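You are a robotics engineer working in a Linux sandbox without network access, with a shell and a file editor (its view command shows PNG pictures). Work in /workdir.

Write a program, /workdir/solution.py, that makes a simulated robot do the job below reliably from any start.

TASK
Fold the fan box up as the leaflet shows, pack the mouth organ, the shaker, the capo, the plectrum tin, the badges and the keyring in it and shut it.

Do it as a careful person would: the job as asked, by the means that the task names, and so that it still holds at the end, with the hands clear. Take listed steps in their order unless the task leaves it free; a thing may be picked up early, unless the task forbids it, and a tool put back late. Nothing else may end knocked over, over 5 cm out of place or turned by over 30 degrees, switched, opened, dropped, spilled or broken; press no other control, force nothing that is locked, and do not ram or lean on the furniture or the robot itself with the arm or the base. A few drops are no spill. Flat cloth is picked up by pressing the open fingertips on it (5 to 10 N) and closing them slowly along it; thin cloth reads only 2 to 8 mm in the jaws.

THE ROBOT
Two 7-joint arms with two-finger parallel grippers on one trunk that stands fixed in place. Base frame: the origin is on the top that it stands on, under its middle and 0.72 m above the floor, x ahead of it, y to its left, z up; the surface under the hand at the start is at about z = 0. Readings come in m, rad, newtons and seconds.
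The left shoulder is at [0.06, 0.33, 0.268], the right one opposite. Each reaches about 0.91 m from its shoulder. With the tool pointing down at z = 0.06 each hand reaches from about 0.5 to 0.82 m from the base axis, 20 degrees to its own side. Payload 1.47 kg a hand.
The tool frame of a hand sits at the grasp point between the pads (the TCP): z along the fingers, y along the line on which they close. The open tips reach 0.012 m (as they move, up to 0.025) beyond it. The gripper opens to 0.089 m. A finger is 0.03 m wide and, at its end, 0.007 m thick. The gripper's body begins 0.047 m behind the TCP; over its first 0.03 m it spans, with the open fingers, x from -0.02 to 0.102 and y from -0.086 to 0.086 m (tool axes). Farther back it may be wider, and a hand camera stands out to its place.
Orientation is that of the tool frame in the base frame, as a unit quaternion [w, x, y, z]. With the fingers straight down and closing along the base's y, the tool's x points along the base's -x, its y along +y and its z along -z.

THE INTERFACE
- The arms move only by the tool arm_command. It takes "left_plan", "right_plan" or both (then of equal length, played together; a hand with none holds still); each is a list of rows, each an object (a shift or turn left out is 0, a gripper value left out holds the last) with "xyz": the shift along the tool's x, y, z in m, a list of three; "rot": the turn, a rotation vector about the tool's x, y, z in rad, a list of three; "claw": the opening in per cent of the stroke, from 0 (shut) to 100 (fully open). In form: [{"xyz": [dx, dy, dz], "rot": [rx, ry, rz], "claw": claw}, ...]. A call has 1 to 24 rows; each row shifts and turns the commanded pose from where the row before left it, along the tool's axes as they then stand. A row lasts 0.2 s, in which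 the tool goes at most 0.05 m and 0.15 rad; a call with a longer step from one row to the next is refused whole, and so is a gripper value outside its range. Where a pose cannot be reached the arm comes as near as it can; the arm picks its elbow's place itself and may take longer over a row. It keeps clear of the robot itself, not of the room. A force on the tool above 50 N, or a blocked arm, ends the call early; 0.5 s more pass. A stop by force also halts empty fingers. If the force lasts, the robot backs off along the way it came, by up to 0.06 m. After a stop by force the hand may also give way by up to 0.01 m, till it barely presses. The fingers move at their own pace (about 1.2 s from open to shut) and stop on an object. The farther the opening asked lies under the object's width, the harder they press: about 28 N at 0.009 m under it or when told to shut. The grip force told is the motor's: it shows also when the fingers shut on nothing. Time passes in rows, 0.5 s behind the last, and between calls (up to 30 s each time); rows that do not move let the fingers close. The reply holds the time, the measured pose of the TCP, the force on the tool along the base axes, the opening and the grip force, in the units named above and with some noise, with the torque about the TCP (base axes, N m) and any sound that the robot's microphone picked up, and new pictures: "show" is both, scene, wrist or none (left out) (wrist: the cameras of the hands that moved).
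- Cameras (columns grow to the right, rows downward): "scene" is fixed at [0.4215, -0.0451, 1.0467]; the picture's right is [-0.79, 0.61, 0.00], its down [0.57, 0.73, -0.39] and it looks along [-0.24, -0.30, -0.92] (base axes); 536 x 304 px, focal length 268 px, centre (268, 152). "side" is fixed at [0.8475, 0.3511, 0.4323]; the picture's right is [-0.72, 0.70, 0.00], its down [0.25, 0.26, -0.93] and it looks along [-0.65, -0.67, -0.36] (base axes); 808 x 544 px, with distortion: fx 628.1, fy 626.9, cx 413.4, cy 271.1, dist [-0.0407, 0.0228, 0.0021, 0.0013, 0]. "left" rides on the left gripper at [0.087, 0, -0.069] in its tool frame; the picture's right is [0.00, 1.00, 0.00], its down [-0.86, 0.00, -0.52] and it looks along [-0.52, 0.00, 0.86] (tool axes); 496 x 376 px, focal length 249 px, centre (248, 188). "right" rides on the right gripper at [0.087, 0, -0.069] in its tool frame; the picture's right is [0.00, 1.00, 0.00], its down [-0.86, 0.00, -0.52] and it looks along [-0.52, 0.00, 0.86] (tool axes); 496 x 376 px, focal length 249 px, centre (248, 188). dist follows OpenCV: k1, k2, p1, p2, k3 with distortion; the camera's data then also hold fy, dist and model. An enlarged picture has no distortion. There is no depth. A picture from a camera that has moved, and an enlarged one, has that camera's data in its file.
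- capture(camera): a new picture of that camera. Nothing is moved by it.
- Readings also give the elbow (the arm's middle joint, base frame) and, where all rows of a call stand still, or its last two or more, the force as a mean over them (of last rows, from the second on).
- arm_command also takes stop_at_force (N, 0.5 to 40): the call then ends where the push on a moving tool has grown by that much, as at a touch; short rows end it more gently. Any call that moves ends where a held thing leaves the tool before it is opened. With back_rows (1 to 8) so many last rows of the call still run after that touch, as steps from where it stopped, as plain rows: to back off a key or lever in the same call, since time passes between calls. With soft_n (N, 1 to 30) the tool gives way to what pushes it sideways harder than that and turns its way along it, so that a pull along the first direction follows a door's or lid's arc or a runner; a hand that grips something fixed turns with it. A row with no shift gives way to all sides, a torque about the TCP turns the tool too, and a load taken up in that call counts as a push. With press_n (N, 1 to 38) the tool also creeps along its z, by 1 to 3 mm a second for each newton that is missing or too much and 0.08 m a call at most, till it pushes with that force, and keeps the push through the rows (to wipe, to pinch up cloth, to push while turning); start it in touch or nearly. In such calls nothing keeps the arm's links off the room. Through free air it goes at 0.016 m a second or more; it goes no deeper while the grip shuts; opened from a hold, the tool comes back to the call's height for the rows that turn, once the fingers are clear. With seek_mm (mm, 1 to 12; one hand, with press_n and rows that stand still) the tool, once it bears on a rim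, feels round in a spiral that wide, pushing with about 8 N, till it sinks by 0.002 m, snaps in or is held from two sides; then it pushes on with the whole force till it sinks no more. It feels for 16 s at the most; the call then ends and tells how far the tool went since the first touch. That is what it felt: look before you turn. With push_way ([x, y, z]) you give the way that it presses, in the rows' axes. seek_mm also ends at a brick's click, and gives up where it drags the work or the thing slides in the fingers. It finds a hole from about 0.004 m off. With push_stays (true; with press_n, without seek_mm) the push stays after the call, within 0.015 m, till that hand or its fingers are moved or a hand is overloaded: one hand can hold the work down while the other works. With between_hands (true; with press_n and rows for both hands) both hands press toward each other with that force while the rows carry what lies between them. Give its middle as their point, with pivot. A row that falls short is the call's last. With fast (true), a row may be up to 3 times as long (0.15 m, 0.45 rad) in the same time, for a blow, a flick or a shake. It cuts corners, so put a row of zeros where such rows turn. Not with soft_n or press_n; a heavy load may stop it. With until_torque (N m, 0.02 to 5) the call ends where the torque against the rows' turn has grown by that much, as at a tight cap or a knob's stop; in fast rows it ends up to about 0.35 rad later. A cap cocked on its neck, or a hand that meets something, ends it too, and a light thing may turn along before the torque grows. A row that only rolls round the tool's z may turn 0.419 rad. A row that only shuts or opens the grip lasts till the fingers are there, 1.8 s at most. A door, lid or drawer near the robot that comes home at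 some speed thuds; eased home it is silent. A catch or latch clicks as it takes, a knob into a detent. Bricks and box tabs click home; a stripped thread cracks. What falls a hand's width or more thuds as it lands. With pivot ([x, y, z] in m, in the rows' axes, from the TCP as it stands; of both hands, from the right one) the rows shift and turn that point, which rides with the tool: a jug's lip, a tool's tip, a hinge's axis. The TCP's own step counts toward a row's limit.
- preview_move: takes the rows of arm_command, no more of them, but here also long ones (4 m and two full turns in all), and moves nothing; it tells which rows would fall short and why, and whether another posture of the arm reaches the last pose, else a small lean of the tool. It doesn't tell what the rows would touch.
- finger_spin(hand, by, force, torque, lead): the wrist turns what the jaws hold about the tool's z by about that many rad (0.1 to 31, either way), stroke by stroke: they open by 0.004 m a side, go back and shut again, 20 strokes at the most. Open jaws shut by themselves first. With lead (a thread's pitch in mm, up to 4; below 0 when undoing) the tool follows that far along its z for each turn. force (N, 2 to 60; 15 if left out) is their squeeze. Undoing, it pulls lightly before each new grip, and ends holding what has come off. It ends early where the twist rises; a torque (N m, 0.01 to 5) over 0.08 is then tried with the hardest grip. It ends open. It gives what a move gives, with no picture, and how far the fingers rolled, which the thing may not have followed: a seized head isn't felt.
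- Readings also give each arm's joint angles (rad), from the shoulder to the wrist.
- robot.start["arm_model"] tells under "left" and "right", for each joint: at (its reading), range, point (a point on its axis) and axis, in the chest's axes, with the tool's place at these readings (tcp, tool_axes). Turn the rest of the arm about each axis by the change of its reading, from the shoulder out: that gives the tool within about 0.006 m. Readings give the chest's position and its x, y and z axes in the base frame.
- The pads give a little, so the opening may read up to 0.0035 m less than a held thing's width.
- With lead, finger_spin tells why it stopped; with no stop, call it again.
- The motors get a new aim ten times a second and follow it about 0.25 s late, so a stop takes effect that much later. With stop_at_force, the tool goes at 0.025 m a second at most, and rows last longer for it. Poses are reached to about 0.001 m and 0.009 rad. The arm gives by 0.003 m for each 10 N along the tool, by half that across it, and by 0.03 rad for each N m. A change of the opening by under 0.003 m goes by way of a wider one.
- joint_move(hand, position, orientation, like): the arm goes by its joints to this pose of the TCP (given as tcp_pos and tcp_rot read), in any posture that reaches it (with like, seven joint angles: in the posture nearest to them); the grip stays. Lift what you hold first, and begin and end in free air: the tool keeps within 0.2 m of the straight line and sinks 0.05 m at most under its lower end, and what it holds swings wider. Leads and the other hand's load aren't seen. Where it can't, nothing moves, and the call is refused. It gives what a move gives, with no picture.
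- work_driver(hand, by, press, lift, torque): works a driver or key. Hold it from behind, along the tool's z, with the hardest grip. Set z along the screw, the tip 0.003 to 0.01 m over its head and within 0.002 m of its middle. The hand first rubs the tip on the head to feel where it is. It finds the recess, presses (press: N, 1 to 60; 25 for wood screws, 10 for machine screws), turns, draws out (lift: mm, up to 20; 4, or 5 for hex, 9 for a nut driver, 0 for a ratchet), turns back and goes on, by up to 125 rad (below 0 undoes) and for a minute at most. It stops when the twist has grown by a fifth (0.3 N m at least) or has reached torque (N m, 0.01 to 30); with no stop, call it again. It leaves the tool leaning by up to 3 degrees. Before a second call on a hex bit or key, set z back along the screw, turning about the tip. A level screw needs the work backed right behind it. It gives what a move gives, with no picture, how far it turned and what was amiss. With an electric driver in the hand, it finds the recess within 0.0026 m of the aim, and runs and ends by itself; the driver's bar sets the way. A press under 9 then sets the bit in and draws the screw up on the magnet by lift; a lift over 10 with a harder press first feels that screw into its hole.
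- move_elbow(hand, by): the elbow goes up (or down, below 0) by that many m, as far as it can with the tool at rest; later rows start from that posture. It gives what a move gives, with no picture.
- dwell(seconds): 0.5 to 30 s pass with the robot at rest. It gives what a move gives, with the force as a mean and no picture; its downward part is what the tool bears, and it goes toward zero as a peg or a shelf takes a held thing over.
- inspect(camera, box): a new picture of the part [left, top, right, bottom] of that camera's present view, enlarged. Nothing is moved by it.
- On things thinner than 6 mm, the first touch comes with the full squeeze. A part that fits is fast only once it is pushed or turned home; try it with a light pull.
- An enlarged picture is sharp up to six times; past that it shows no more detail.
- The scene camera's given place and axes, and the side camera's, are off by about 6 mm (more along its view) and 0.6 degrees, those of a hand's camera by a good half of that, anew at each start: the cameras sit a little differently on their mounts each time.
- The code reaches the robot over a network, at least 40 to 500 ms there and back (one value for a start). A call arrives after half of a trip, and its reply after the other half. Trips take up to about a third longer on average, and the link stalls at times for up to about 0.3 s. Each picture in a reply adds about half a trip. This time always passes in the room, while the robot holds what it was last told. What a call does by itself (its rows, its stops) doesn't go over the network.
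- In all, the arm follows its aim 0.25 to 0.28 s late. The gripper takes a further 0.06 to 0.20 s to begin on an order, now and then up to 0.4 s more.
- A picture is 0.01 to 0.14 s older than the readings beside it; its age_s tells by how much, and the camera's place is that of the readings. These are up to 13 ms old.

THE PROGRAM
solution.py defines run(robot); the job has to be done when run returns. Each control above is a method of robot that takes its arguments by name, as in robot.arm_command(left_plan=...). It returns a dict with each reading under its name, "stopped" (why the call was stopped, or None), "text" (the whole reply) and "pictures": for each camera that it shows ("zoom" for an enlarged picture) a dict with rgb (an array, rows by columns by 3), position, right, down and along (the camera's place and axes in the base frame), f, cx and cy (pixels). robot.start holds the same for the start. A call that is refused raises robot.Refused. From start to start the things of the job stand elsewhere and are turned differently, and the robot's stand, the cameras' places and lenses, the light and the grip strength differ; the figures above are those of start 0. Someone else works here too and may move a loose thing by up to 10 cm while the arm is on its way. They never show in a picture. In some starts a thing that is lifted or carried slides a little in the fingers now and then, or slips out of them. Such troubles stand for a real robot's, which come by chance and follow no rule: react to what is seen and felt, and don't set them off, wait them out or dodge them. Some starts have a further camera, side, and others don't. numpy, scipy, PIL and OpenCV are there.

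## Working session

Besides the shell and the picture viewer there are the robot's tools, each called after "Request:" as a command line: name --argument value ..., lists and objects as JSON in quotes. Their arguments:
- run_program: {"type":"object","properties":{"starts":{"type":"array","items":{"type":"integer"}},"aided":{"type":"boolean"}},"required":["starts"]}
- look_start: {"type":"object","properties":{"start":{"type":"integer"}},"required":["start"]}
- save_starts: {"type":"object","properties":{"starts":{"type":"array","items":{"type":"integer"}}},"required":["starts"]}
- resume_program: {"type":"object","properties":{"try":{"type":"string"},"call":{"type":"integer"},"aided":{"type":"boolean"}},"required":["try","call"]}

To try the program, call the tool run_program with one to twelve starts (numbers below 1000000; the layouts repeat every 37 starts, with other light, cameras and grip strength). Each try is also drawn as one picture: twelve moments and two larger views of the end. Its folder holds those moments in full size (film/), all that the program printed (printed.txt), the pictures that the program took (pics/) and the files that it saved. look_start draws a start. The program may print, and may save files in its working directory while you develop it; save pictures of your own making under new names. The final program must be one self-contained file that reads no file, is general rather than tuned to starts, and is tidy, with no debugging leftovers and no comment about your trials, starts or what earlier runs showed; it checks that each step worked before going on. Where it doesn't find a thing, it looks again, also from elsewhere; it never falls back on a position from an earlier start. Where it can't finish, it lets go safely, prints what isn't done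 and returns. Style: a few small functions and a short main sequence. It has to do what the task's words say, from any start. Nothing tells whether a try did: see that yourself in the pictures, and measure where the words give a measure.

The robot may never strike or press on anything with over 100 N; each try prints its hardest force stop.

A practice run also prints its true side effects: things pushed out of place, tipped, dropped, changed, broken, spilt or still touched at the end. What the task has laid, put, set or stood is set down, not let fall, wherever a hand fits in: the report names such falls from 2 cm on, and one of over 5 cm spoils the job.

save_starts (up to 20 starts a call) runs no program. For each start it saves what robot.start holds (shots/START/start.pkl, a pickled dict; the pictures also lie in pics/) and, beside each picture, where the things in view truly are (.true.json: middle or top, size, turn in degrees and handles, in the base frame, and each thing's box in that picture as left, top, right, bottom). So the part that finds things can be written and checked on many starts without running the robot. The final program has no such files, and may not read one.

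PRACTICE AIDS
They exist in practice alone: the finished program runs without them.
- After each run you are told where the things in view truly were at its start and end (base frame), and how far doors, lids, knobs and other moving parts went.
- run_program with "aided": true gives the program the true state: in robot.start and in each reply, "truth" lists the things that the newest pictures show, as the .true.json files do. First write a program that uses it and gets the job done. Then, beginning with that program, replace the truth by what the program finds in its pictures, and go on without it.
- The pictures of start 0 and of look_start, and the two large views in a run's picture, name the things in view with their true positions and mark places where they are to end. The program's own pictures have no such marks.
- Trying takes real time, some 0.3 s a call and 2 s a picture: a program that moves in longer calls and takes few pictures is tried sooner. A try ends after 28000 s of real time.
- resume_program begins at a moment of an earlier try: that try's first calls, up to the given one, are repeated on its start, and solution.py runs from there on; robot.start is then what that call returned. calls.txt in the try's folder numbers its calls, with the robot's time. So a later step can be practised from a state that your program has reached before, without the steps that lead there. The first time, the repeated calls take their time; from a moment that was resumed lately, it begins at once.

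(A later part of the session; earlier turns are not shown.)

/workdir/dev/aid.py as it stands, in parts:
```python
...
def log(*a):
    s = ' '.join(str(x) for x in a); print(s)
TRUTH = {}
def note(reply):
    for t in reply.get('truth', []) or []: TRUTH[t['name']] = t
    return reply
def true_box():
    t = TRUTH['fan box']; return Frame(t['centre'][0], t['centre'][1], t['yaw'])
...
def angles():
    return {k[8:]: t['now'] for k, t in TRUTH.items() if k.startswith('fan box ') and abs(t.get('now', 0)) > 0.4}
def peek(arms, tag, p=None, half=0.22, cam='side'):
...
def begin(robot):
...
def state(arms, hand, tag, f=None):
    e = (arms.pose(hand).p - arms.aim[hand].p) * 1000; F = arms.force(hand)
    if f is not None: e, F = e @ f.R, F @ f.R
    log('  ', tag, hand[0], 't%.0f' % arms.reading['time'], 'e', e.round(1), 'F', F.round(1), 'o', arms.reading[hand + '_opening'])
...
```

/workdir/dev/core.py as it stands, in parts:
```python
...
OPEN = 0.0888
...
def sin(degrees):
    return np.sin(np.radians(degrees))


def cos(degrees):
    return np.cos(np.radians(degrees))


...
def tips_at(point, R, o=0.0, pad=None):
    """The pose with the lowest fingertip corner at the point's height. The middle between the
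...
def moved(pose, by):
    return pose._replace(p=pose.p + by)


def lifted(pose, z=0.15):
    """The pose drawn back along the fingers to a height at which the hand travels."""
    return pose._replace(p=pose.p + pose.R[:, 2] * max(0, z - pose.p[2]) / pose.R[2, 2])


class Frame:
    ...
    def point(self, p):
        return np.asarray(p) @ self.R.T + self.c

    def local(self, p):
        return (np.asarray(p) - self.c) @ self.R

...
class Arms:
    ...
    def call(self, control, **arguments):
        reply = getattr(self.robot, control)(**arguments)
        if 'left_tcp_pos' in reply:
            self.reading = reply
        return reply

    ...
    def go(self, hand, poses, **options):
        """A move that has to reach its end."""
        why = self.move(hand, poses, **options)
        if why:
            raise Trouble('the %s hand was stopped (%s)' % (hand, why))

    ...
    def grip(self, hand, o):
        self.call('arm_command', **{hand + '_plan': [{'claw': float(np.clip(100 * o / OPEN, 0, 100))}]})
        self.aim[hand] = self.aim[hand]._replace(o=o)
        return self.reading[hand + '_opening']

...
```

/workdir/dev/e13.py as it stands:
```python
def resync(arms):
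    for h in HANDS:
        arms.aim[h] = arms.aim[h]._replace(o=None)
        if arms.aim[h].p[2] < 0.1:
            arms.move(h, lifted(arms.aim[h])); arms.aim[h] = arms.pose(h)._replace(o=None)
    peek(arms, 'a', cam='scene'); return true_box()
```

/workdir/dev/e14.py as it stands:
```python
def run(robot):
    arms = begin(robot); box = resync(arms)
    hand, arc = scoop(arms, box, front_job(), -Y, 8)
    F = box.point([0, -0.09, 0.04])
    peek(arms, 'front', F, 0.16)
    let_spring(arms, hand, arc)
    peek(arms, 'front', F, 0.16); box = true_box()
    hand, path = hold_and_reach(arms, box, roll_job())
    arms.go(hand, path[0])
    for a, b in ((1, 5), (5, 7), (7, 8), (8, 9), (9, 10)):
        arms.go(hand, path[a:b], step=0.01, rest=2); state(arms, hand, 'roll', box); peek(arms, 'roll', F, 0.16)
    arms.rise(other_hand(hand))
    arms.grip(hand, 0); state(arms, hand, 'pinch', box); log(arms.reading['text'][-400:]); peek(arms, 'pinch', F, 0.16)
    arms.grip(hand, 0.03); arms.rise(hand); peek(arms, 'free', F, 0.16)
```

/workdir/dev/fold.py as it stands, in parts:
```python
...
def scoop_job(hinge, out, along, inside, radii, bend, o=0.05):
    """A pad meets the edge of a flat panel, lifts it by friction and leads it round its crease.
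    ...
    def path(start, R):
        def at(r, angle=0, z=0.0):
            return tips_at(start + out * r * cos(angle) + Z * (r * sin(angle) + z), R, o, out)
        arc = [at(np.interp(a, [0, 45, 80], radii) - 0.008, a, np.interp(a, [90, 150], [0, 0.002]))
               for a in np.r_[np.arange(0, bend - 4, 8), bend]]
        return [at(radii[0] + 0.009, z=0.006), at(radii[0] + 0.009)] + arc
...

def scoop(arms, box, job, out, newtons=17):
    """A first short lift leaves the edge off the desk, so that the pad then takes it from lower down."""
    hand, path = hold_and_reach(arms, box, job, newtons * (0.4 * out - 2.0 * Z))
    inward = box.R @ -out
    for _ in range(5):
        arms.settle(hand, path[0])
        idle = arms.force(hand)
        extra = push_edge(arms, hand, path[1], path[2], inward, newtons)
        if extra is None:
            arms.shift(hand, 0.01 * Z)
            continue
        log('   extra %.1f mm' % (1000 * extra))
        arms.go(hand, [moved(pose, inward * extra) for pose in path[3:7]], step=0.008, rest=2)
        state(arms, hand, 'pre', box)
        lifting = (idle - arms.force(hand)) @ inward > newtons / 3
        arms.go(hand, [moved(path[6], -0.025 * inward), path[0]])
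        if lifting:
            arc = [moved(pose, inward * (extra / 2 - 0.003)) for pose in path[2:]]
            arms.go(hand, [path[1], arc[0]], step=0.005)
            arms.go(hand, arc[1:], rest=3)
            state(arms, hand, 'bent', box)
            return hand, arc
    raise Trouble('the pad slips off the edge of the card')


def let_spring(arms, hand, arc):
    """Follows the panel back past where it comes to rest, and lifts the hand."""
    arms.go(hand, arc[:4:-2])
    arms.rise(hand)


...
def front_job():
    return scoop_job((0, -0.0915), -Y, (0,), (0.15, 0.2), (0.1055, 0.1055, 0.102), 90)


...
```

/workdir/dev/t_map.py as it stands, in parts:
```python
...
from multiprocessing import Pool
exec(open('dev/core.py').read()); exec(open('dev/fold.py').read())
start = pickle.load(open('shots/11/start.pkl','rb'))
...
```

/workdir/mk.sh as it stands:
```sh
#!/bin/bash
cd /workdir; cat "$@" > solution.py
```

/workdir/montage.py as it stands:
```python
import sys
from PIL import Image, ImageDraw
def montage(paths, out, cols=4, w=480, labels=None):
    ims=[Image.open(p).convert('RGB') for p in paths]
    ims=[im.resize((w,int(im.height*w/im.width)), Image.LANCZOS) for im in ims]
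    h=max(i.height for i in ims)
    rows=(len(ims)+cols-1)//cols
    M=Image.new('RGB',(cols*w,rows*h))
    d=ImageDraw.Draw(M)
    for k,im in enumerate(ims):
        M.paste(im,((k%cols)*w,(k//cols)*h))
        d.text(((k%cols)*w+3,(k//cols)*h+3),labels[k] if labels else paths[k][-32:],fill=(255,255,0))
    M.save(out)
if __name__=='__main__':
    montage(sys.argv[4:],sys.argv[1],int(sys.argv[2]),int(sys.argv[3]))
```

Request:
run_program --starts '[17]' --aided true

```text
start 17: the program ran to its end; ended at 265 s after 135 calls; force stops 0; side effects: none; picture: runs/029_start17/film.png
truly, at the start (base frame, m): fan box middle [0.275, 0.207, 0.002], turned 6.0 degrees; mouth organ middle [0.392, -0.1, 0.019], turned 180.0 degrees; fan box inside top [0.274, 0.208, 0.003], turned 6.0 degrees; shaker middle [0.386, -0.26, 0.018], turned -179.0 degrees; capo middle [0.389, -0.18, 0.017], turned 176.0 degrees; plectrum tin middle [0.282, -0.096, 0.016], turned 175.0 degrees; badges middle [0.276, -0.256, 0.017], turned 178.0 degrees; keyring middle [0.279, -0.176, 0.018], turned -178.0 degrees; fan box right front ear middle [0.408, 0.102, 0.002], turned to -0.0 degrees (shut 90.0, open 0.0); fan box inner wall middle [0.292, 0.033, 0.002], turned to 0.0 degrees (shut 90.0, open 0.0); fan box wall top middle [0.289, 0.061, 0.002], turned to -0.0 degrees (shut 90.0, open 0.0); fan box right side middle [0.396, 0.219, 0.002], turned to 0.0 degrees (shut 90.0, open 0.0); fan box front wall middle [0.286, 0.09, 0.002], turned to -0.0 degrees (shut 90.0, open 0.0); gift board middle [0.344, -0.179, 0.004], turned 178.0 degrees; fan box right back ear middle [0.384, 0.335, 0.002], turned to 0.0 degrees (shut 90.0, open 0.0); fan box left front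 ear middle [0.165, 0.078, 0.002], turned to -0.0 degrees (shut 90.0, open 0.0)
truly, at the end (base frame, m): fan box middle [0.342, 0.164, 0.002], turned 11.0 degrees; mouth organ middle [0.392, -0.1, 0.019], turned 180.0 degrees; fan box inside top [0.342, 0.165, 0.003], turned 11.0 degrees; shaker middle [0.386, -0.26, 0.018], turned -179.0 degrees; capo middle [0.389, -0.18, 0.017], turned 176.0 degrees; plectrum tin middle [0.283, -0.096, 0.016], turned 175.0 degrees; badges middle [0.276, -0.256, 0.017], turned 178.0 degrees; keyring middle [0.279, -0.176, 0.018], turned -178.0 degrees; fan box right back ear middle [0.401, 0.269, 0.035], turned to 81.4 degrees (shut 90.0, open 0.0); fan box right front ear middle [0.436, 0.088, 0.035], turned to 81.7 degrees (shut 90.0, open 0.0); fan box left front ear middle [0.276, 0.056, 0.039], turned to 80.1 degrees (shut 90.0, open 0.0); fan box front wall middle [0.365, 0.049, 0.003], turned to 2.7 degrees (shut 90.0, open 0.0); fan box wall top middle [0.371, 0.02, 0.004], turned to -1.3 degrees (shut 90.0, open 0.0); fan box back wall middle [0.32, 0.279, 0.002], turned to 0.0 degrees (shut 90.0, open 0.0); fan box right side middle [0.445, 0.184, 0.026], turned to 71.2 degrees (shut 90.0, open 0.0); fan box inner wall middle [0.376, -0.008, 0.004], turned to -0.9 degrees (shut 90.0, open 0.0)
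truly, parts that move: fan box right front ear turns from 90 (shut) to 0 (open) degrees: -0 at the start, -6.2 to 159.7 on the way, 81.7 at the end; fan box inner wall turns from 90 (shut) to 0 (open) degrees: 0 at the start, -0.9 to 12.4 on the way, -0.9 at the end; fan box wall top turns from 90 (shut) to 0 (open) degrees: -0 at the start, -1.4 to 13.6 on the way, -1.3 at the end; fan box right side turns from 90 (shut) to 0 (open) degrees: 0 at the start, 0 to 137.9 on the way, 71.2 at the end; fan box front wall turns from 90 (shut) to 0 (open) degrees: -0 at the start, -0.1 to 16.7 on the way, 2.7 at the end; fan box right back ear turns from 90 (shut) to 0 (open) degrees: 0 at the start, -6.2 to 159.3 on the way, 81.4 at the end; fan box left front ear turns from 90 (shut) to 0 (open) degrees: -0 at the start, -9.6 to 156.6 on the way, 80.1 at the end; fan box right lid wing turns from 90 (shut) to 0 (open) degrees: 0 at the start, 0 to 0.1 on the way, 0.1 at the end
k ear': 81.5, 'left back ear': 79.4, 'right front ear': 81.7, 'left front ear': 80.1, 'front wall': 2.7, 'wall top': -1.4}
   front [0.342, 0.164, 0.002] 11.0 0 {'right back ear': 81.5, 'left back ear': 79.4, 'right side': 71.0, 'wall top': -1.4, 'inner wall': -0.9, 'right front ear': 81.7}
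  plan right 0 26 room 0.060
    press [-2.9  0.1  1.3]
   holder moved [ 0.4  0.4 -0.3] [-2.58 -0.13 15.02]
   roll r t248 e [ 0.2 -0.9  1. ] F [-0.  -0.3  0.2] o 0.0456
   roll [0.342, 0.164, 0.002] 11.0 0 {'right back ear': 81.4, 'front wall': 2.7, 'left back ear': 79.4, 'wall top': -1.4, 'right front ear': 81.7, 'left front ear': 80.1, 'inner wall': -0.9}
   roll r t251 e [ 0.2  0.3 -0.7] F [ 0.2  0.1 -0.3] o 0.0456
   roll [0.342, 0.164, 0.002] 11.0 0 {'right back ear': 81.4, 'front wall': 2.7, 'right front ear': 81.7, 'left front ear': 80.1, 'wall top': -1.4, 'left back ear': 79.4}
   roll r t253 e [ 0.1 -0.4  0.3] F [-0.3 -0.3  0.2] o 0.0456
   roll [0.342, 0.164, 0.002] 11.0 0 {'right back ear': 81.4, 'front wall': 2.7, 'right front ear': 81.7, 'left front ear': 80.1, 'wall top': -1.3, 'left back ear': 79.4, 'inner wall': -0.9}
   roll r t255 e [-0.1 -0.6  0.5] F [ 0.1  0.  -0.1] o 0.0456
   roll [0.342, 0.164, 0.002] 11.0 0 {'right back ear': 81.4, 'front wall': 2.7, 'right front ear': 81.7, 'wall top': -1.3, 'left front ear': 80.1, 'left back ear': 79.4, 'inner wall': -0.9}
   roll r t257 e [ 0.1  0.1 -0.3] F [ 0.1  0.1 -0.1] o 0.0456
   roll [0.342, 0.164, 0.002] 11.0 0 {'front wall': 2.7, 'right back ear': 81.4, 'right front ear': 81.7, 'wall top': -1.3, 'left front ear': 80.1, 'left back ear': 79.4, 'inner wall': -0.9}
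   pinch r t261 e [ 0.  -0.1 -0.4] F [0.  0.1 0. ] o 0.0
4]
right_mean force: [0.02, 0.13, 0.02]
right_ft_torque: [0.03, -0.05, -0.03]
right_opening: 0.0
right_finger_force: 16.0
right_joint angles: [0.967, 0.421, -0.007, 2.056, 0.005, 0.663, 0.764]
right_elbow: [0.1578, -0.1927, 0.5154]
right joints allow a turn about the tool's z of: [2.967, -4.538]
chest position: [-0.0001, -0.0, 0.2679]
chest axes: [[1.0, 0.0, 0.0], [0.0, 1.0, 0.0], [0.0, 0.0, 1.0]]
   pinch [0.342, 0.164, 0.002] 11.0 0 {'front wall': 2.7, 'right front ear': 81.7, 'wall top': -1.3, 'left front ear': 80.1, 'inner wall': -0.9, 'right back ear': 81.4, 'right side': 71.2, 'left side': 56.9}
   free [0.342, 0.164, 0.002] 11.0 0 {'right back ear': 81.4, 'right front ear': 81.7, 'left front ear': 80.1, 'front wall': 2.7, 'wall top': -1.3, 'right side': 71.2, 'inner wall': -0.9}
```

```bash
cd /workdir && cut -c1-200 runs/029_start17/printed.txt | head -70; cut -c1-170 runs/029_start17/calls.txt | sed -n 88,112p | tr '\n' ';'
```

```text
  plan left 1 40 room 0.024
    press [  4.   -3.2 -12.5]
    press [ 1.  -5.7 -2.4]
   holder moved [ 0.1 -0.4 -2.2] [-5.79 -6.36 31.29]
   desk l t26 e [1.9 0.1 1.7] F [ 0.  -0.8  4.4] o 0.0504
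   push l t28 e [6.4 1.9 5.1] F [4.6 0.1 7.2] o 0.0509
   push l t29 e [9.8 1.8 4.6] F [10.7  1.8  4. ] o 0.0529
   push l t31 e [13.   2.4  4.5] F [16.3  2.   0.3] o 0.0539
   extra 9.2 mm
   pre l t33 e [10.7  1.6  5.1] F [12.   0.8  2.5] o 0.0533
   bent l t41 e [4.7 1.  3.6] F [ 2.6 -0.   8.5] o 0.0513
   side [0.275, 0.208, 0.002] 6.0 0 {'right side': 72.1, 'right front ear': -0.7, 'right back ear': -0.7}
  slide right 0 room 0.077
   pinched r t56 e [-0.1 -1.2  1. ] F [-0.4  0.1  0.9] o 0.0027
   slid r t59 e [-0.7 -0.7  1. ] F [-0.6 -0.9  2. ] o 0.0032
   slid [0.345, 0.161, 0.002] 12.0 0 {'right side': 72.1, 'right front ear': -0.7, 'right back ear': -0.7}
  plan right 9 73 room 0.024
    press [-9.3  1.1 -2.2]
    press [-4.8  0.6 -0.5]
   holder moved [ 1.2  0.8 -0.5] [ 1.82  1.86 33.5 ]
   desk r t85 e [2.3 1.9 2.4] F [-0.7 -0.   3.1] o 0.0499
   push r t87 e [-4.9  1.1  1.3] F [-13.1  -4.5   6.5] o 0.0542
   push r t88 e [-6.5  0.9  1.1] F [-14.5  -7.    8.1] o 0.0546
   extra 2.1 mm
   pre r t90 e [-6.7  1.8 -1.1] F [-15.7  -1.2   2.3] o 0.0544
   bent r t98 e [1.5 1.4 3.1] F [-6.2 -2.2  7.4] o 0.0526
   side [0.346, 0.161, 0.001] 12.0 0 {'right side': 72.1, 'left side': 72.8, 'right back ear': -0.6, 'right front ear': -0.7}
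  plan right 15 27 room 0.075
    press [-1.  -1.3 -0.9]
   holder moved [ 0.9 -0.1 -2.6] [-1.15 -1.52 12.9 ]
   ear r t122 e [-0.4  0.2  0.1] F [-0.4  0.8  0.2] o 0.0
   ear [0.345, 0.162, 0.002] 12.0 0 {'right back ear': -0.6, 'right front ear': 81.9, 'right side': 66.5}
  plan right 0 72 room 0.060
    press [-1.5 -1.5 -6.9]
    press [-4.6 -0.6  2.5]
    press [-0.3 -0.8 -2.3]
   holder moved [ 0.5 -0.2 -1.7] [ 0.02 -0.94 11.48]
   ear r t145 e [-0.1 -0.5  0.3] F [0.9 0.1 0. ] o 0.0
   ear [0.344, 0.162, 0.002] 12.0 0 {'right back ear': -0.6, 'left front ear': 80.4, 'right side': 66.5}
  plan left 0 42 room 0.058
    press [-1.5  0.1 -5.7]
    press [-3.2 -3.3  0.7]
    press [-1.4 -0.3 -2. ]
   holder moved [-0.8 -0.5 -1. ] [-1.24 -0.17 11.74]
   ear l t168 e [-0.3 -0.9 -0.1] F [-0.3  0.6 -0.7] o 0.0
   ear [0.343, 0.162, 0.002] 12.0 0 {'right front ear': 81.9, 'left front ear': 80.3, 'right back ear': 81.8, 'right side': 67.6}
  plan right 14 53 room 0.007
    press [ 0.   1.6 -4.6]
    press [-2.2  2.2  1.1]
   holder moved [ 1.  -0.5 -1.3] [-2.1   1.93 14.83]
  via park False
   ear r t196 e [-0.  -0.7 -0.2] F [0.2 0.5 0.3] o 0.0
   ear [0.343, 0.161, 0.002] 12.0 0 {'right side': 67.6, 'right front ear': 81.8, 'left back ear': 79.6, 'right back ear': 81.7, 'left front ear': 80.3}
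  plan right 0 26 room 0.069
    press [-0.9 -0.2 -4.2]
   holder moved [-0.1 -0.1 -0.2] [-1.6   2.92 11.42]
   desk r t217 e [-0.9  0.1  3.3] F [-1.8 -0.9  8.1] o 0.0508
   push r t220 e [ 0.7 -6.   1.1] F [  0.8 -11.5   8.2] o 0.0539
   extra 0.0 mm
   pre r t222 e [-2.2 -2.8 -1.2] F [-0.9 -6.   1.4] o 0.0518
   bent r t229 e [-2.6  0.5 -0.5] F [ 0.   0.2 -0.1] o 0.0508
   front [0.342, 0.164, 0.002] 11.0 0 {'right back ear': 81.5, 'left back ear': 79.4, 'right front ear': 81.7, 'left front ear': 80.1, 'front wall': 2.7, 'wall top': -1.4}
   front [0.342, 0.164, 0.002] 11.0 0 {'right back ear': 81.5, 'left back ear': 79.4, 'right side': 71.0, 'wall top': -1.4, 'inner wall': -0.9, 'right front ear': 81.7}
  plan right 0 26 room 0.060
    press [-2.9  0.1  1.3]
   holder moved [ 0.4  0.4 -0.3] [-2.58 -0.13 15.02]
   roll r t248 e [ 0.2 -0.9  1. ] F [-0.  -0.3  0.2] o 0.0456
   roll [0.342, 0.164, 0.002] 11.0 0 {'right back ear': 81.4, 'front wall': 2.7, 'left back ear': 79.4, 'wall top': -1.4, 'right front ear': 81.7, 'left front ear': 80.1, 'inner wall': -0.9}
   roll r t251 e [ 0.2  0.3 -0.7] F [ 0.2  0.1 -0.3] o 0.0456
   roll [0.342, 0.164, 0.002] 11.0 0 {'right back ear': 81.4, 'front wall': 2.7, 'right front ear': 81.7, 'left front ear': 80.1, 'wall top': -1.4, 'left back ear': 79.4}
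88 181.0 s arm_command;89 184.0 s joint_move;90 190.4 s joint_move;91 191.9 s arm_command;92 196.1 s arm_command;93 198.0 s arm_command;94 199.4 s arm_command;95 199.5 s inspect;96 201.7 s arm_command;97 202.9 s joint_move;98 205.1 s arm_command;99 207.4 s arm_command;100 211.3 s joint_move;101 213.0 s arm_command;102 215.0 s arm_command;103 217.1 s arm_command;104 219.6 s arm_command;105 222.5 s arm_command;106 223.8 s arm_command;107 225.4 s arm_command;108 228.9 s arm_command;109 229.0 s inspect;110 230.9 s arm_command;111 232.1 s arm_command;112 232.2 s inspect;
```

```bash
cd /workdir && python - <<'EOF'
s=open('dev/fold.py').read()
s=s.replace("def scoop(arms, box, job, out, newtons=17):","def scoop(arms, box, job, out, newtons=17, first=4):")
s=s.replace("for pose in path[3:7]], step=0.008","for pose in path[3:3 + first]], step=0.008").replace("[moved(path[6], -0.025 * inward), path[0]]","[moved(path[2 + first], -0.03 * inward), moved(path[0], 0.02 * Z - 0.005 * inward), path[0]]")
s=s.replace("(0.1055, 0.1055, 0.102), 90)","(0.1055, 0.1055, 0.102), 90, 0.085)")
open('dev/fold.py','w').write(s)
s=open('dev/e14.py').read()
s=s.replace("front_job(), -Y, 8)","front_job(), -Y, 8, 6)")
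open('dev/e14.py','w').write(s)
EOF
./mk.sh dev/core.py dev/aid.py dev/fold.py dev/e13.py dev/e14.py
```

```text
(no output)
```

Request:
resume_program --try "runs/029_start17" --call 95 --aided true

```text
start 17: the program ran to its end; ended at 293 s after 53 calls; force stops 0; side effects: none; picture: runs/030_start17/film.png
truly, at the start (base frame, m): fan box middle [0.275, 0.207, 0.002], turned 6.0 degrees; mouth organ middle [0.392, -0.1, 0.019], turned 180.0 degrees; fan box inside top [0.274, 0.208, 0.003], turned 6.0 degrees; shaker middle [0.386, -0.26, 0.018], turned -179.0 degrees; capo middle [0.389, -0.18, 0.017], turned 176.0 degrees; plectrum tin middle [0.282, -0.096, 0.016], turned 175.0 degrees; badges middle [0.276, -0.256, 0.017], turned 178.0 degrees; keyring middle [0.279, -0.176, 0.018], turned -178.0 degrees; fan box right front ear middle [0.408, 0.102, 0.002], turned to -0.0 degrees (shut 90.0, open 0.0); fan box inner wall middle [0.292, 0.033, 0.002], turned to 0.0 degrees (shut 90.0, open 0.0); fan box wall top middle [0.289, 0.061, 0.002], turned to -0.0 degrees (shut 90.0, open 0.0); fan box right side middle [0.396, 0.219, 0.002], turned to 0.0 degrees (shut 90.0, open 0.0); fan box front wall middle [0.286, 0.09, 0.002], turned to -0.0 degrees (shut 90.0, open 0.0); gift board middle [0.344, -0.179, 0.004], turned 178.0 degrees; fan box right back ear middle [0.384, 0.335, 0.002], turned to 0.0 degrees (shut 90.0, open 0.0); fan box left front ear middle [0.165, 0.078, 0.002], turned to -0.0 degrees (shut 90.0, open 0.0)
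truly, at the end (base frame, m): fan box middle [0.334, 0.182, 0.002], turned 11.0 degrees; mouth organ middle [0.392, -0.101, 0.019], turned 180.0 degrees; fan box inside top [0.334, 0.184, 0.003], turned 11.0 degrees; shaker middle [0.386, -0.26, 0.018], turned -179.0 degrees; capo middle [0.389, -0.18, 0.017], turned 176.0 degrees; plectrum tin middle [0.282, -0.096, 0.016], turned 175.0 degrees; badges middle [0.276, -0.256, 0.017], turned 178.0 degrees; keyring middle [0.279, -0.176, 0.018], turned -178.0 degrees; fan box inner wall middle [0.356, 0.074, 0.076], turned to 4.9 degrees (shut 90.0, open 0.0); fan box wall top middle [0.358, 0.067, 0.049], turned to 42.3 degrees (shut 90.0, open 0.0); fan box right back ear middle [0.392, 0.29, 0.034], turned to 77.9 degrees (shut 90.0, open 0.0); fan box front wall middle [0.355, 0.08, 0.023], turned to 58.5 degrees (shut 90.0, open 0.0); fan box right front ear middle [0.428, 0.108, 0.035], turned to 83.6 degrees (shut 90.0, open 0.0); fan box left front ear middle [0.274, 0.076, 0.037], turned to 81.2 degrees (shut 90.0, open 0.0); fan box right side middle [0.437, 0.203, 0.026], turned to 71.9 degrees (shut 90.0, open 0.0); fan box back wall middle [0.311, 0.297, 0.002], turned to 0.0 degrees (shut 90.0, open 0.0)
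truly, parts that move: fan box right front ear turns from 90 (shut) to 0 (open) degrees: -0 at the start, -6.7 to 159.5 on the way, 83.6 at the end; fan box inner wall turns from 90 (shut) to 0 (open) degrees: 0 at the start, -1.6 to 12.5 on the way, 4.9 at the end; fan box wall top turns from 90 (shut) to 0 (open) degrees: -0 at the start, -0 to 80.7 on the way, 42.3 at the end; fan box right side turns from 90 (shut) to 0 (open) degrees: 0 at the start, 0 to 138.2 on the way, 71.9 at the end; fan box front wall turns from 90 (shut) to 0 (open) degrees: -0 at the start, -0.1 to 104.4 on the way, 58.5 at the end; fan box right back ear turns from 90 (shut) to 0 (open) degrees: 0 at the start, -6.7 to 157.8 on the way, 77.9 at the end; fan box left front ear turns from 90 (shut) to 0 (open) degrees: -0 at the start, -10 to 159 on the way, 81.2 at the end; fan box right lid wing turns from 90 (shut) to 0 (open) degrees: 0 at the start, 0 to 0.1 on the way, 0.1 at the end
1.2, 'inner wall': 1.4, 'left back ear': 79.5, 'wall top': 6.4, 'front wall': 38.8, 'right front ear': 81.9}
  plan right 0 26 room 0.062
    press [-5.5 -1.1  5.3]
    press [ 1.9 -0.1 -3.3]
   holder moved [-0.3 -0.7 -0.2] [ 2.04 -0.16 10.23]
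   roll r t265 e [0.7 0.  0.4] F [-0.6 -1.4  0.5] o 0.0448
   roll [0.342, 0.162, 0.007] 12.0 3 {'back wall': 3.3, 'inner wall': 3.4, 'wall top': 9.5, 'right back ear': 81.3, 'front wall': 88.4, 'right front ear': 89.3, 'left back ear': 79.5, 'left front ear': 90.7}
   roll r t268 e [ 0.7 -0.4  0.9] F [ 0.3 -3.2  1.4] o 0.0469
   roll [0.342, 0.162, 0.002] 12.0 0 {'inner wall': 9.9, 'wall top': 18.0, 'front wall': 103.5, 'right back ear': 78.0, 'left back ear': 79.5, 'right front ear': 144.5, 'left front ear': 121.7}
   roll r t270 e [1.8 1.5 5.4] F [ 0.5 -0.6  7. ] o 0.0474
   roll [0.342, 0.162, 0.002] 12.0 0 {'wall top': 28.0, 'inner wall': 12.5, 'front wall': 104.4, 'right back ear': 78.0, 'right front ear': 148.6, 'left back ear': 79.5, 'left front ear': 126.0}
   roll r t272 e [1.9 3.7 5.3] F [0.2 1.5 7.3] o 0.0495
   roll [0.342, 0.162, 0.002] 12.0 0 {'wall top': 45.9, 'inner wall': 10.4, 'front wall': 102.8, 'right back ear': 78.0, 'right front ear': 142.0, 'left front ear': 132.8, 'left back ear': 79.5}
   roll r t275 e [2.  2.  4.1] F [0.8 0.3 6.3] o 0.0497
   roll [0.342, 0.162, 0.002] 12.0 0 {'wall top': 52.2, 'inner wall': 11.2, 'front wall': 100.0, 'right back ear': 77.9, 'right front ear': 133.3, 'left front ear': 134.1, 'left back ear': 79.4}
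   pinch r t283 e [1.7 1.3 4.5] F [ 0.2 -1.9  8.2] o 0.049
mean force: [0.54, -1.78, 8.16]
right_ft_torque: [-0.06, -0.15, 0.04]
right_opening: 0.049
right_finger_force: 8.2
right_joint angles: [0.949, 0.415, 0.005, 2.049, -0.012, 0.674, 0.757]
right_elbow: [0.1572, -0.1962, 0.5154]
right joints allow a turn about the tool's z of: [2.967, -4.538]
chest position: [-0.0001, -0.0, 0.2679]
chest axes: [[1.0, 0.0, 0.0001], [0.0, 1.0, 0.0], [-0.0001, 0.0, 1.0]]
   pinch [0.341, 0.162, 0.002] 12.0 0 {'wall top': 54.2, 'inner wall': 11.3, 'front wall': 98.7, 'right front ear': 132.5, 'left front ear': 133.8, 'right back ear': 77.9, 'right side': 70.5, 'left side': 59.9}
  stop right stopped in row 3 (right hand): the held thing left the tool; the commanded pose is now the measured one
   free [0.334, 0.182, 0.002] 11.0 0 {'inner wall': 4.9, 'wall top': 42.3, 'right back ear': 77.9, 'front wall': 58.5, 'right front ear': 83.6, 'left front ear': 81.2, 'right side': 71.9}
```

```bash
cd /workdir && cut -c1-250 runs/030_start17/printed.txt | head -24; ls runs/030_start17/*.png; python montage.py /tmp/m.png 3 520 $(ls runs/030_start17/0*_front.png runs/030_start17/0*_roll.png runs/030_start17/0*_pinch.png runs/030_start17/0*_free.png); cat runs/030_start17/calls.txt | sed -n 96,150p | tr '\n' ';'
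```

```text
   a [0.344, 0.162, 0.002] 12.0 0 {'left back ear': 79.7, 'right side': 68.5, 'right back ear': 81.3, 'right front ear': 81.8, 'left side': 56.6, 'left front ear': 81.1}
  plan right 0 27 room 0.070
    press [ 0.6 -3.3 -5. ]
    press [-3.6 -1.5  5.4]
    press [ 0.6  0.2 -1.9]
   holder moved [ 0.8 -0.3 -2. ] [-0.17  3.   13.97]
   desk r t220 e [ 0.6 -0.3  1.7] F [-0.6 -0.1  4.5] o 0.0854
   push r t222 e [ 2.2 -6.6  0.1] F [  1.6 -10.7   6.5] o 0.0887
   extra 0.0 mm
   pre r t226 e [-1.  -0.1 -0.6] F [-0.2  0.2 -0.3] o 0.0852
   desk r t231 e [0.3 0.7 1.9] F [-1.2 -0.6  3.4] o 0.0859
   push r t233 e [ 1.9 -5.6  0.3] F [ 2.4 -9.4  4. ] o 0.0889
   extra 0.0 mm
   pre r t237 e [ 0.4 -1.4  0.4] F [ 0.3 -4.   2.1] o 0.087
   bent r t243 e [0.4 0.3 1. ] F [ 0.8 -1.5  0.6] o 0.0863
   front [0.343, 0.162, 0.006] 12.0 3 {'back wall': 3.1, 'inner wall': 6.1, 'wall top': 12.4, 'right back ear': 81.2, 'front wall': 77.9, 'left back ear': 79.5, 'right front ear': 84.5, 'left front ear': 82.3}
   front [0.343, 0.162, 0.002] 12.0 0 {'right back ear': 81.2, 'inner wall': 1.4, 'left back ear': 79.5, 'wall top': 6.4, 'front wall': 38.8, 'right front ear': 81.9}
  plan right 0 26 room 0.062
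    press [-5.5 -1.1  5.3]
    press [ 1.9 -0.1 -3.3]
   holder moved [-0.3 -0.7 -0.2] [ 2.04 -0.16 10.23]
   roll r t265 e [0.7 0.  0.4] F [-0.6 -1.4  0.5] o 0.0448
   roll [0.342, 0.162, 0.007] 12.0 3 {'back wall': 3.3, 'inner wall': 3.4, 'wall top': 9.5, 'right back ear': 81.3, 'front wall': 88.4, 'right front ear': 89.3, 'left back ear': 79.5, 'left front ear': 90.7}
   roll r t268 e [ 0.7 -0.4  0.9] F [ 0.3 -3.2  1.4] o 0.0469
runs/030_start17/0199_a.png
runs/030_start17/0243_front.png
runs/030_start17/0246_front.png
runs/030_start17/0264_roll.png
runs/030_start17/0267_roll.png
runs/030_start17/0270_roll.png
runs/030_start17/0272_roll.png
runs/030_start17/0275_roll.png
runs/030_start17/0283_pinch.png
runs/030_start17/0292_free.png
runs/030_start17/film.png
96 197.2 s capture;97 197.4 s capture;98 199.2 s arm_command;99 199.3 s capture;100 201.2 s joint_move;101 202.1 s arm_command;102 204.3 s arm_command;103 206.8 s arm_command;104 208.2 s arm_command;105 209.7 s arm_command;106 213.8 s joint_move;107 215.9 s arm_command;108 218.1 s arm_command;109 220.2 s arm_command;110 222.2 s arm_command;111 225.9 s arm_command;112 227.3 s arm_command;113 228.8 s arm_command;114 230.6 s arm_command;115 233.2 s arm_command;116 236.9 s arm_command;117 238.3 s arm_command;118 240.0 s arm_command;119 243.4 s arm_command;120 243.6 s inspect;121 245.5 s arm_command;122 246.6 s arm_command;123 246.7 s inspect;124 248.9 s arm_command;125 250.2 s joint_move;126 252.5 s arm_command;127 254.9 s arm_command;128 256.4 s arm_command;129 257.9 s joint_move;130 259.4 s arm_command;131 260.8 s arm_command;132 264.9 s arm_command;133 265.0 s inspect;134 267.6 s arm_command;135 267.7 s inspect;136 270.2 s arm_command;137 270.3 s inspect;138 272.3 s arm_command;139 272.4 s inspect;140 275.4 s arm_command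;141 275.5 s inspect;142 277.4 s arm_command;143 283.1 s arm_command;144 283.2 s inspect;145 290.2 s arm_command;146 291.3 s arm_command;147 292.5 s arm_command;148 292.7 s inspect;
```

View /tmp/m.png

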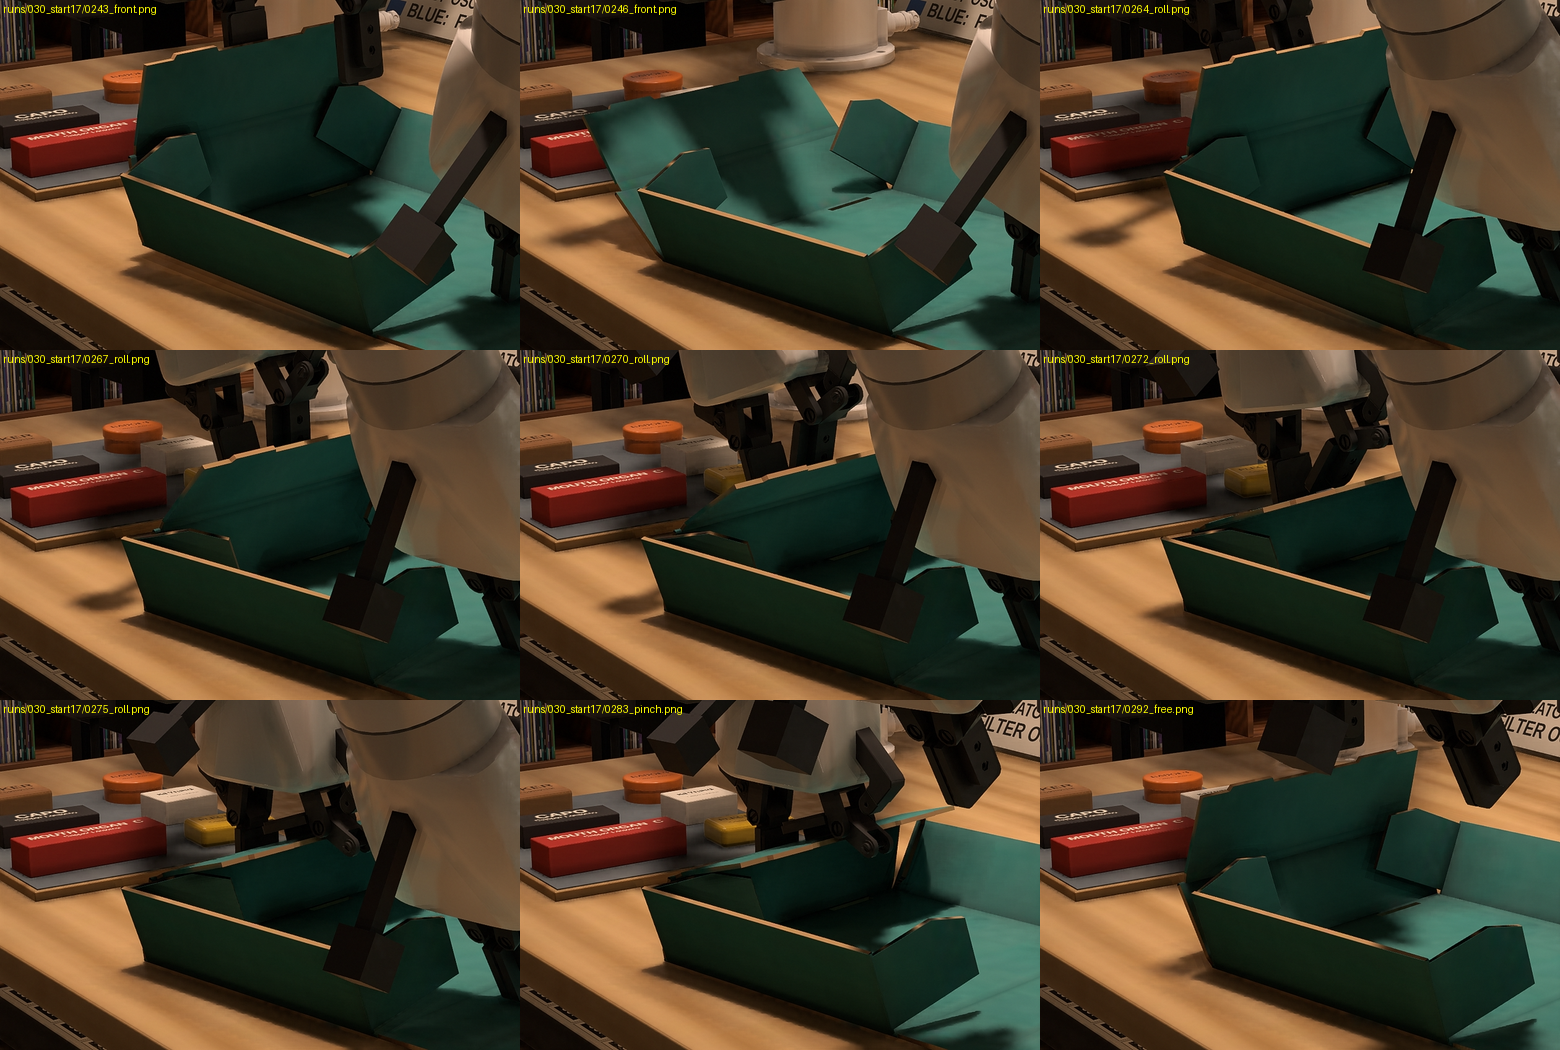

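```bash
cd /workdir && python - <<'EOF'
from PIL import Image
ims=[Image.open('runs/030_start17/%s.png'%n) for n in ('0267_roll','0270_roll','0272_roll','0275_roll')]
print(ims[0].size)
W,H=ims[0].size
o=Image.new('RGB',(1400,1100))
for i,im in enumerate(ims):
    o.paste(im.crop((int(W*.22),0,int(W*.8),int(H*.68))).resize((700,550),Image.LANCZOS).point(lambda v:min(255,int(255*(v/255)**0.6))),((i%2)*700,(i//2)*550))
o.save('/tmp/m.png')
EOF
```

```text
(808, 545)
```

View /tmp/m.png

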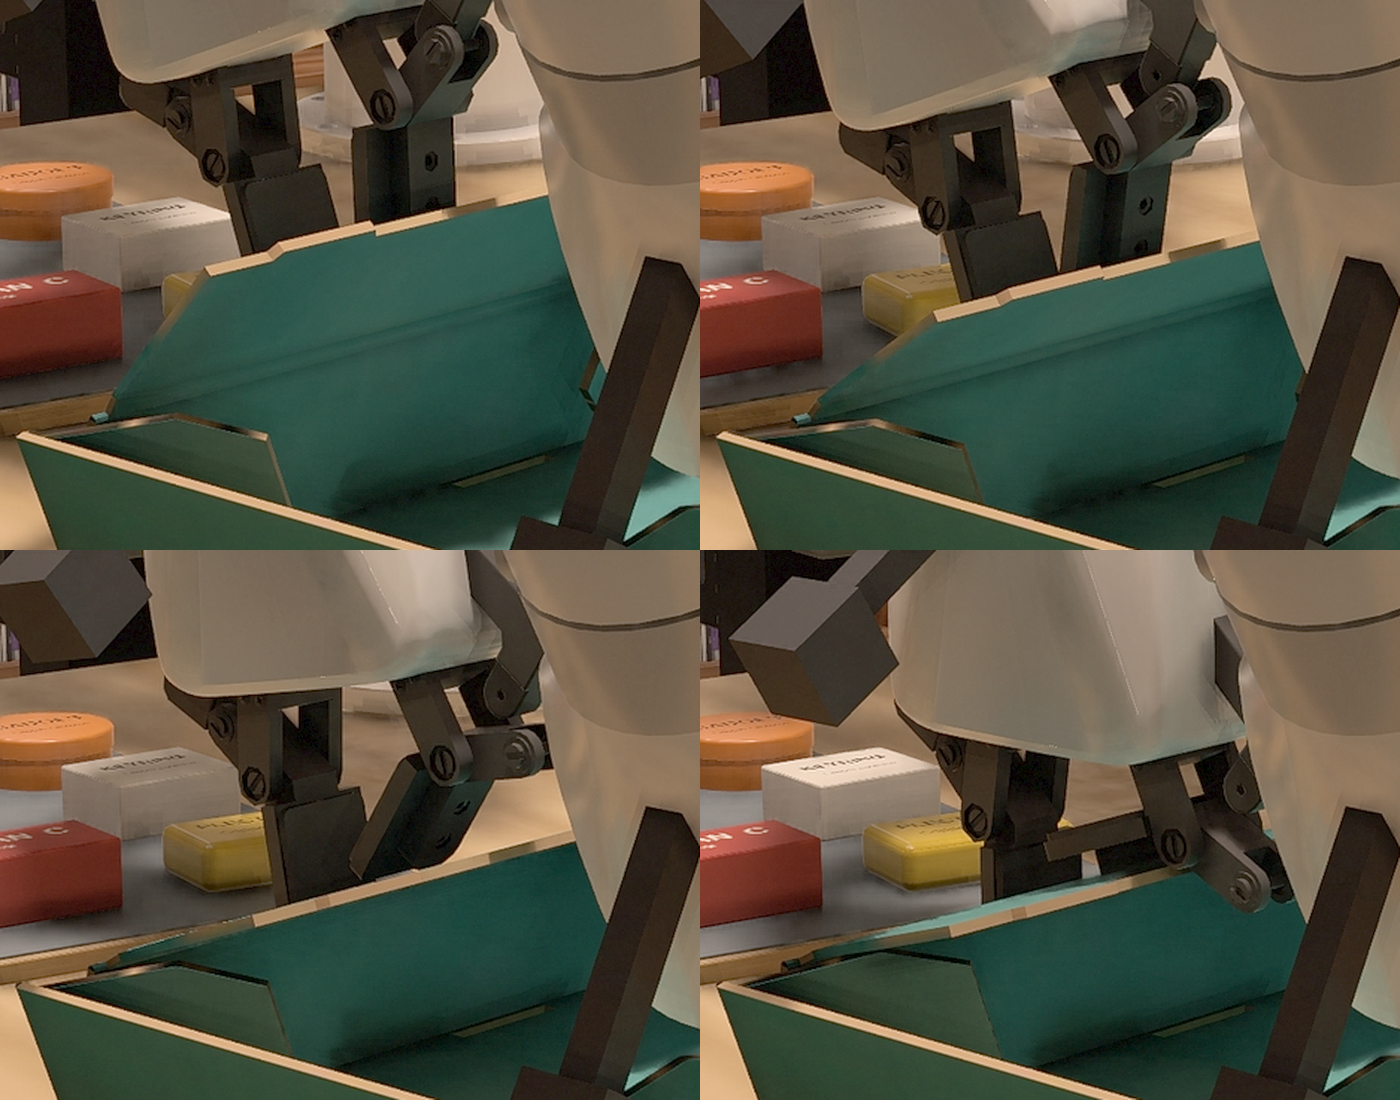

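```bash
cd /workdir
cat > dev/e15.py <<'EOF'
def ang(arms):
    TRUTH.clear(); note(arms.call('capture', camera='side'))
    return angles()
def run(robot):
    arms = begin(robot); box = true_box(); out = X
    job = scoop_job((0.0965, 0), X, (-0.055, 0, 0.055), (0.115, 0.14), (0.051, 0.051, 0.047), 96)
    hand, arc = scoop(arms, box, job, X)
    let_spring(arms, hand, arc); log(ang(arms))
    arms.grip(hand, 0)
    R = arc[0].R; y = box.local(arc[0].p + R[:, 2] * 0.02)[1]
    def at(a, r=0.04): return tips_at(box.point([0.0965 + r * cos(a) + 0.009, y, r * sin(a) + 0.001]), R)
    start = tips_at(box.point([0.0965 + 0.06, y, 0.025]), R)
    for bend in (150, 160, 168, 176, 182):
        arms.go(hand, [lifted(start, 0.1), start] + [at(a) for a in np.linspace(70, bend, 10)], rest=2)
        state(arms, hand, 'bent %d' % bend, box); log(ang(arms))
        if bend == 176: peek(arms, 'bent', box.point([0.08, 0, 0.02]), 0.2)
        arms.go(hand, [at(a) for a in np.linspace(bend, 70, 6)] + [start]); log('   rest', ang(arms))
    peek(arms, 'rest', box.point([0.08, 0, 0.02]), 0.2)
EOF
./mk.sh dev/core.py dev/aid.py dev/fold.py dev/e15.py
```

```text
(no output)
```

Request:
run_program --starts '[17]' --aided true

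```text
start 17: the program ran to its end; ended at 74 s after 42 calls; force stops 0; side effects: fan box is still touched; picture: runs/031_start17/film.png
truly, at the start (base frame, m): fan box middle [0.275, 0.207, 0.002], turned 6.0 degrees; mouth organ middle [0.392, -0.1, 0.019], turned 180.0 degrees; fan box inside top [0.274, 0.208, 0.003], turned 6.0 degrees; shaker middle [0.386, -0.26, 0.018], turned -179.0 degrees; capo middle [0.389, -0.18, 0.017], turned 176.0 degrees; plectrum tin middle [0.282, -0.096, 0.016], turned 175.0 degrees; badges middle [0.276, -0.256, 0.017], turned 178.0 degrees; keyring middle [0.279, -0.176, 0.018], turned -178.0 degrees; fan box right front ear middle [0.408, 0.102, 0.002], turned to -0.0 degrees (shut 90.0, open 0.0); fan box inner wall middle [0.292, 0.033, 0.002], turned to 0.0 degrees (shut 90.0, open 0.0); fan box wall top middle [0.289, 0.061, 0.002], turned to -0.0 degrees (shut 90.0, open 0.0); fan box right side middle [0.396, 0.219, 0.002], turned to 0.0 degrees (shut 90.0, open 0.0); fan box front wall middle [0.286, 0.09, 0.002], turned to -0.0 degrees (shut 90.0, open 0.0); gift board middle [0.344, -0.179, 0.004], turned 178.0 degrees; fan box right back ear middle [0.384, 0.335, 0.002], turned to 0.0 degrees (shut 90.0, open 0.0); fan box left front ear middle [0.165, 0.078, 0.002], turned to -0.0 degrees (shut 90.0, open 0.0)
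truly, at the end (base frame, m): fan box middle [0.276, 0.206, 0.002], turned 5.0 degrees; mouth organ middle [0.392, -0.1, 0.019], turned 180.0 degrees; fan box inside top [0.275, 0.208, 0.003], turned 5.0 degrees; shaker middle [0.386, -0.26, 0.018], turned -179.0 degrees; capo middle [0.389, -0.18, 0.017], turned 176.0 degrees; plectrum tin middle [0.282, -0.096, 0.016], turned 175.0 degrees; badges middle [0.276, -0.256, 0.017], turned 178.0 degrees; fan box front wall middle [0.287, 0.089, 0.002], turned to 0.0 degrees (shut 90.0, open 0.0); fan box right front ear middle [0.399, 0.105, 0.027], turned to -32.9 degrees (shut 90.0, open 0.0); fan box right side middle [0.372, 0.215, 0.027], turned to 88.8 degrees (shut 90.0, open 0.0); fan box left front ear middle [0.165, 0.078, 0.002], turned to 0.0 degrees (shut 90.0, open 0.0); fan box wall top middle [0.29, 0.061, 0.002], turned to -0.0 degrees (shut 90.0, open 0.0); fan box left side middle [0.154, 0.194, 0.002], turned to 0.1 degrees (shut 90.0, open 0.0); fan box inner wall middle [0.292, 0.032, 0.002], turned to -0.0 degrees (shut 90.0, open 0.0); fan box right back ear middle [0.377, 0.329, 0.027], turned to -32.9 degrees (shut 90.0, open 0.0); fan box back wall middle [0.264, 0.323, 0.002], turned to 0.0 degrees (shut 90.0, open 0.0)
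truly, parts that move: fan box right front ear turns from 90 (shut) to 0 (open) degrees: -0 at the start, -52.5 to -0 on the way, -32.9 at the end; fan box inner wall turns from 90 (shut) to 0 (open) degrees: 0 at the start, 0 to 0 on the way, -0 at the end; fan box wall top turns from 90 (shut) to 0 (open) degrees: -0 at the start, -0 to -0 on the way, -0 at the end; fan box right side turns from 90 (shut) to 0 (open) degrees: 0 at the start, 0 to 154 on the way, 88.8 at the end; fan box front wall turns from 90 (shut) to 0 (open) degrees: -0 at the start, -0 to -0 on the way, 0 at the end; fan box right back ear turns from 90 (shut) to 0 (open) degrees: 0 at the start, -52.4 to 0 on the way, -32.9 at the end; fan box left front ear turns from 90 (shut) to 0 (open) degrees: -0 at the start, -0 to -0 on the way, 0 at the end; fan box left side turns from 90 (shut) to 0 (open) degrees: 0 at the start, 0 to 0.1 on the way, 0.1 at the end
  plan right 0 40 room 0.032
    press [5.5 5.9 2.3]
    press [-1.2  1.1 -2. ]
   holder moved [ 0.6 -1.4 -2.4] [-7.68  0.48 31.52]
   desk r t20 e [1.9 0.9 1.8] F [-0.7 -0.6  2.6] o 0.0498
   push r t22 e [5.8 1.2 4.1] F [4.9 0.5 3.7] o 0.0517
   push r t24 e [9.3 1.4 4. ] F [12.   4.6  1.4] o 0.0531
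   push r t25 e [11.8  1.2  4. ] F [15.1  5.3 -0.3] o 0.0541
   extra 8.1 mm
   pre r t27 e [10.  -0.3  3.9] F [12.   0.7  2. ] o 0.0531
   bent r t34 e [4.2 0.6 3. ] F [ 4.1 -0.6  2.6] o 0.0514
{'right side': 45.8}
   bent 150 r t43 e [2.8 3.  6. ] F [ 2.3 -1.1  7.5] o 0.0001
{'right side': 136.5, 'right front ear': -3.5, 'right back ear': -3.5}
   rest {'right side': 71.8, 'right front ear': -0.9, 'right back ear': -0.9}
   bent 160 r t50 e [5.1 2.4 8.2] F [ 3.3 -2.9 12.4] o 0.0001
{'right side': 141.1, 'right front ear': -12.8, 'right back ear': -12.7}
   rest {'right side': 77.8, 'right front ear': -1.6, 'right back ear': -1.6}
   bent 168 r t57 e [ 5.9  3.  11.7] F [ 3.9 -3.7 16.8] o 0.0001
{'right side': 144.1, 'right front ear': -20.0, 'right back ear': -20.0}
   rest {'right side': 81.5, 'right front ear': -7.4, 'right back ear': -7.4}
   bent 176 r t64 e [ 6.2  3.2 14.7] F [ 3.1 -4.5 20.5] o 0.0001
{'right side': 147.6, 'right front ear': -29.0, 'right back ear': -29.0}
   bent [0.275, 0.206, 0.002] 5.0 0 {'right side': 147.9, 'right front ear': -30.7, 'right back ear': -30.6}
   rest {'right side': 85.6, 'right front ear': -16.8, 'right back ear': -16.7}
   bent 182 r t71 e [ 6.4  4.7 15.9] F [ 2.  -5.2 23.9] o 0.0001
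{'right side': 154.0, 'right front ear': -52.5, 'right back ear': -52.4}
   rest {'right front ear': -32.9, 'right side': 88.8, 'right back ear': -32.9}
   rest [0.276, 0.206, 0.002] 5.0 0 {'right front ear': -32.9, 'right side': 88.8, 'right back ear': -32.9}
```

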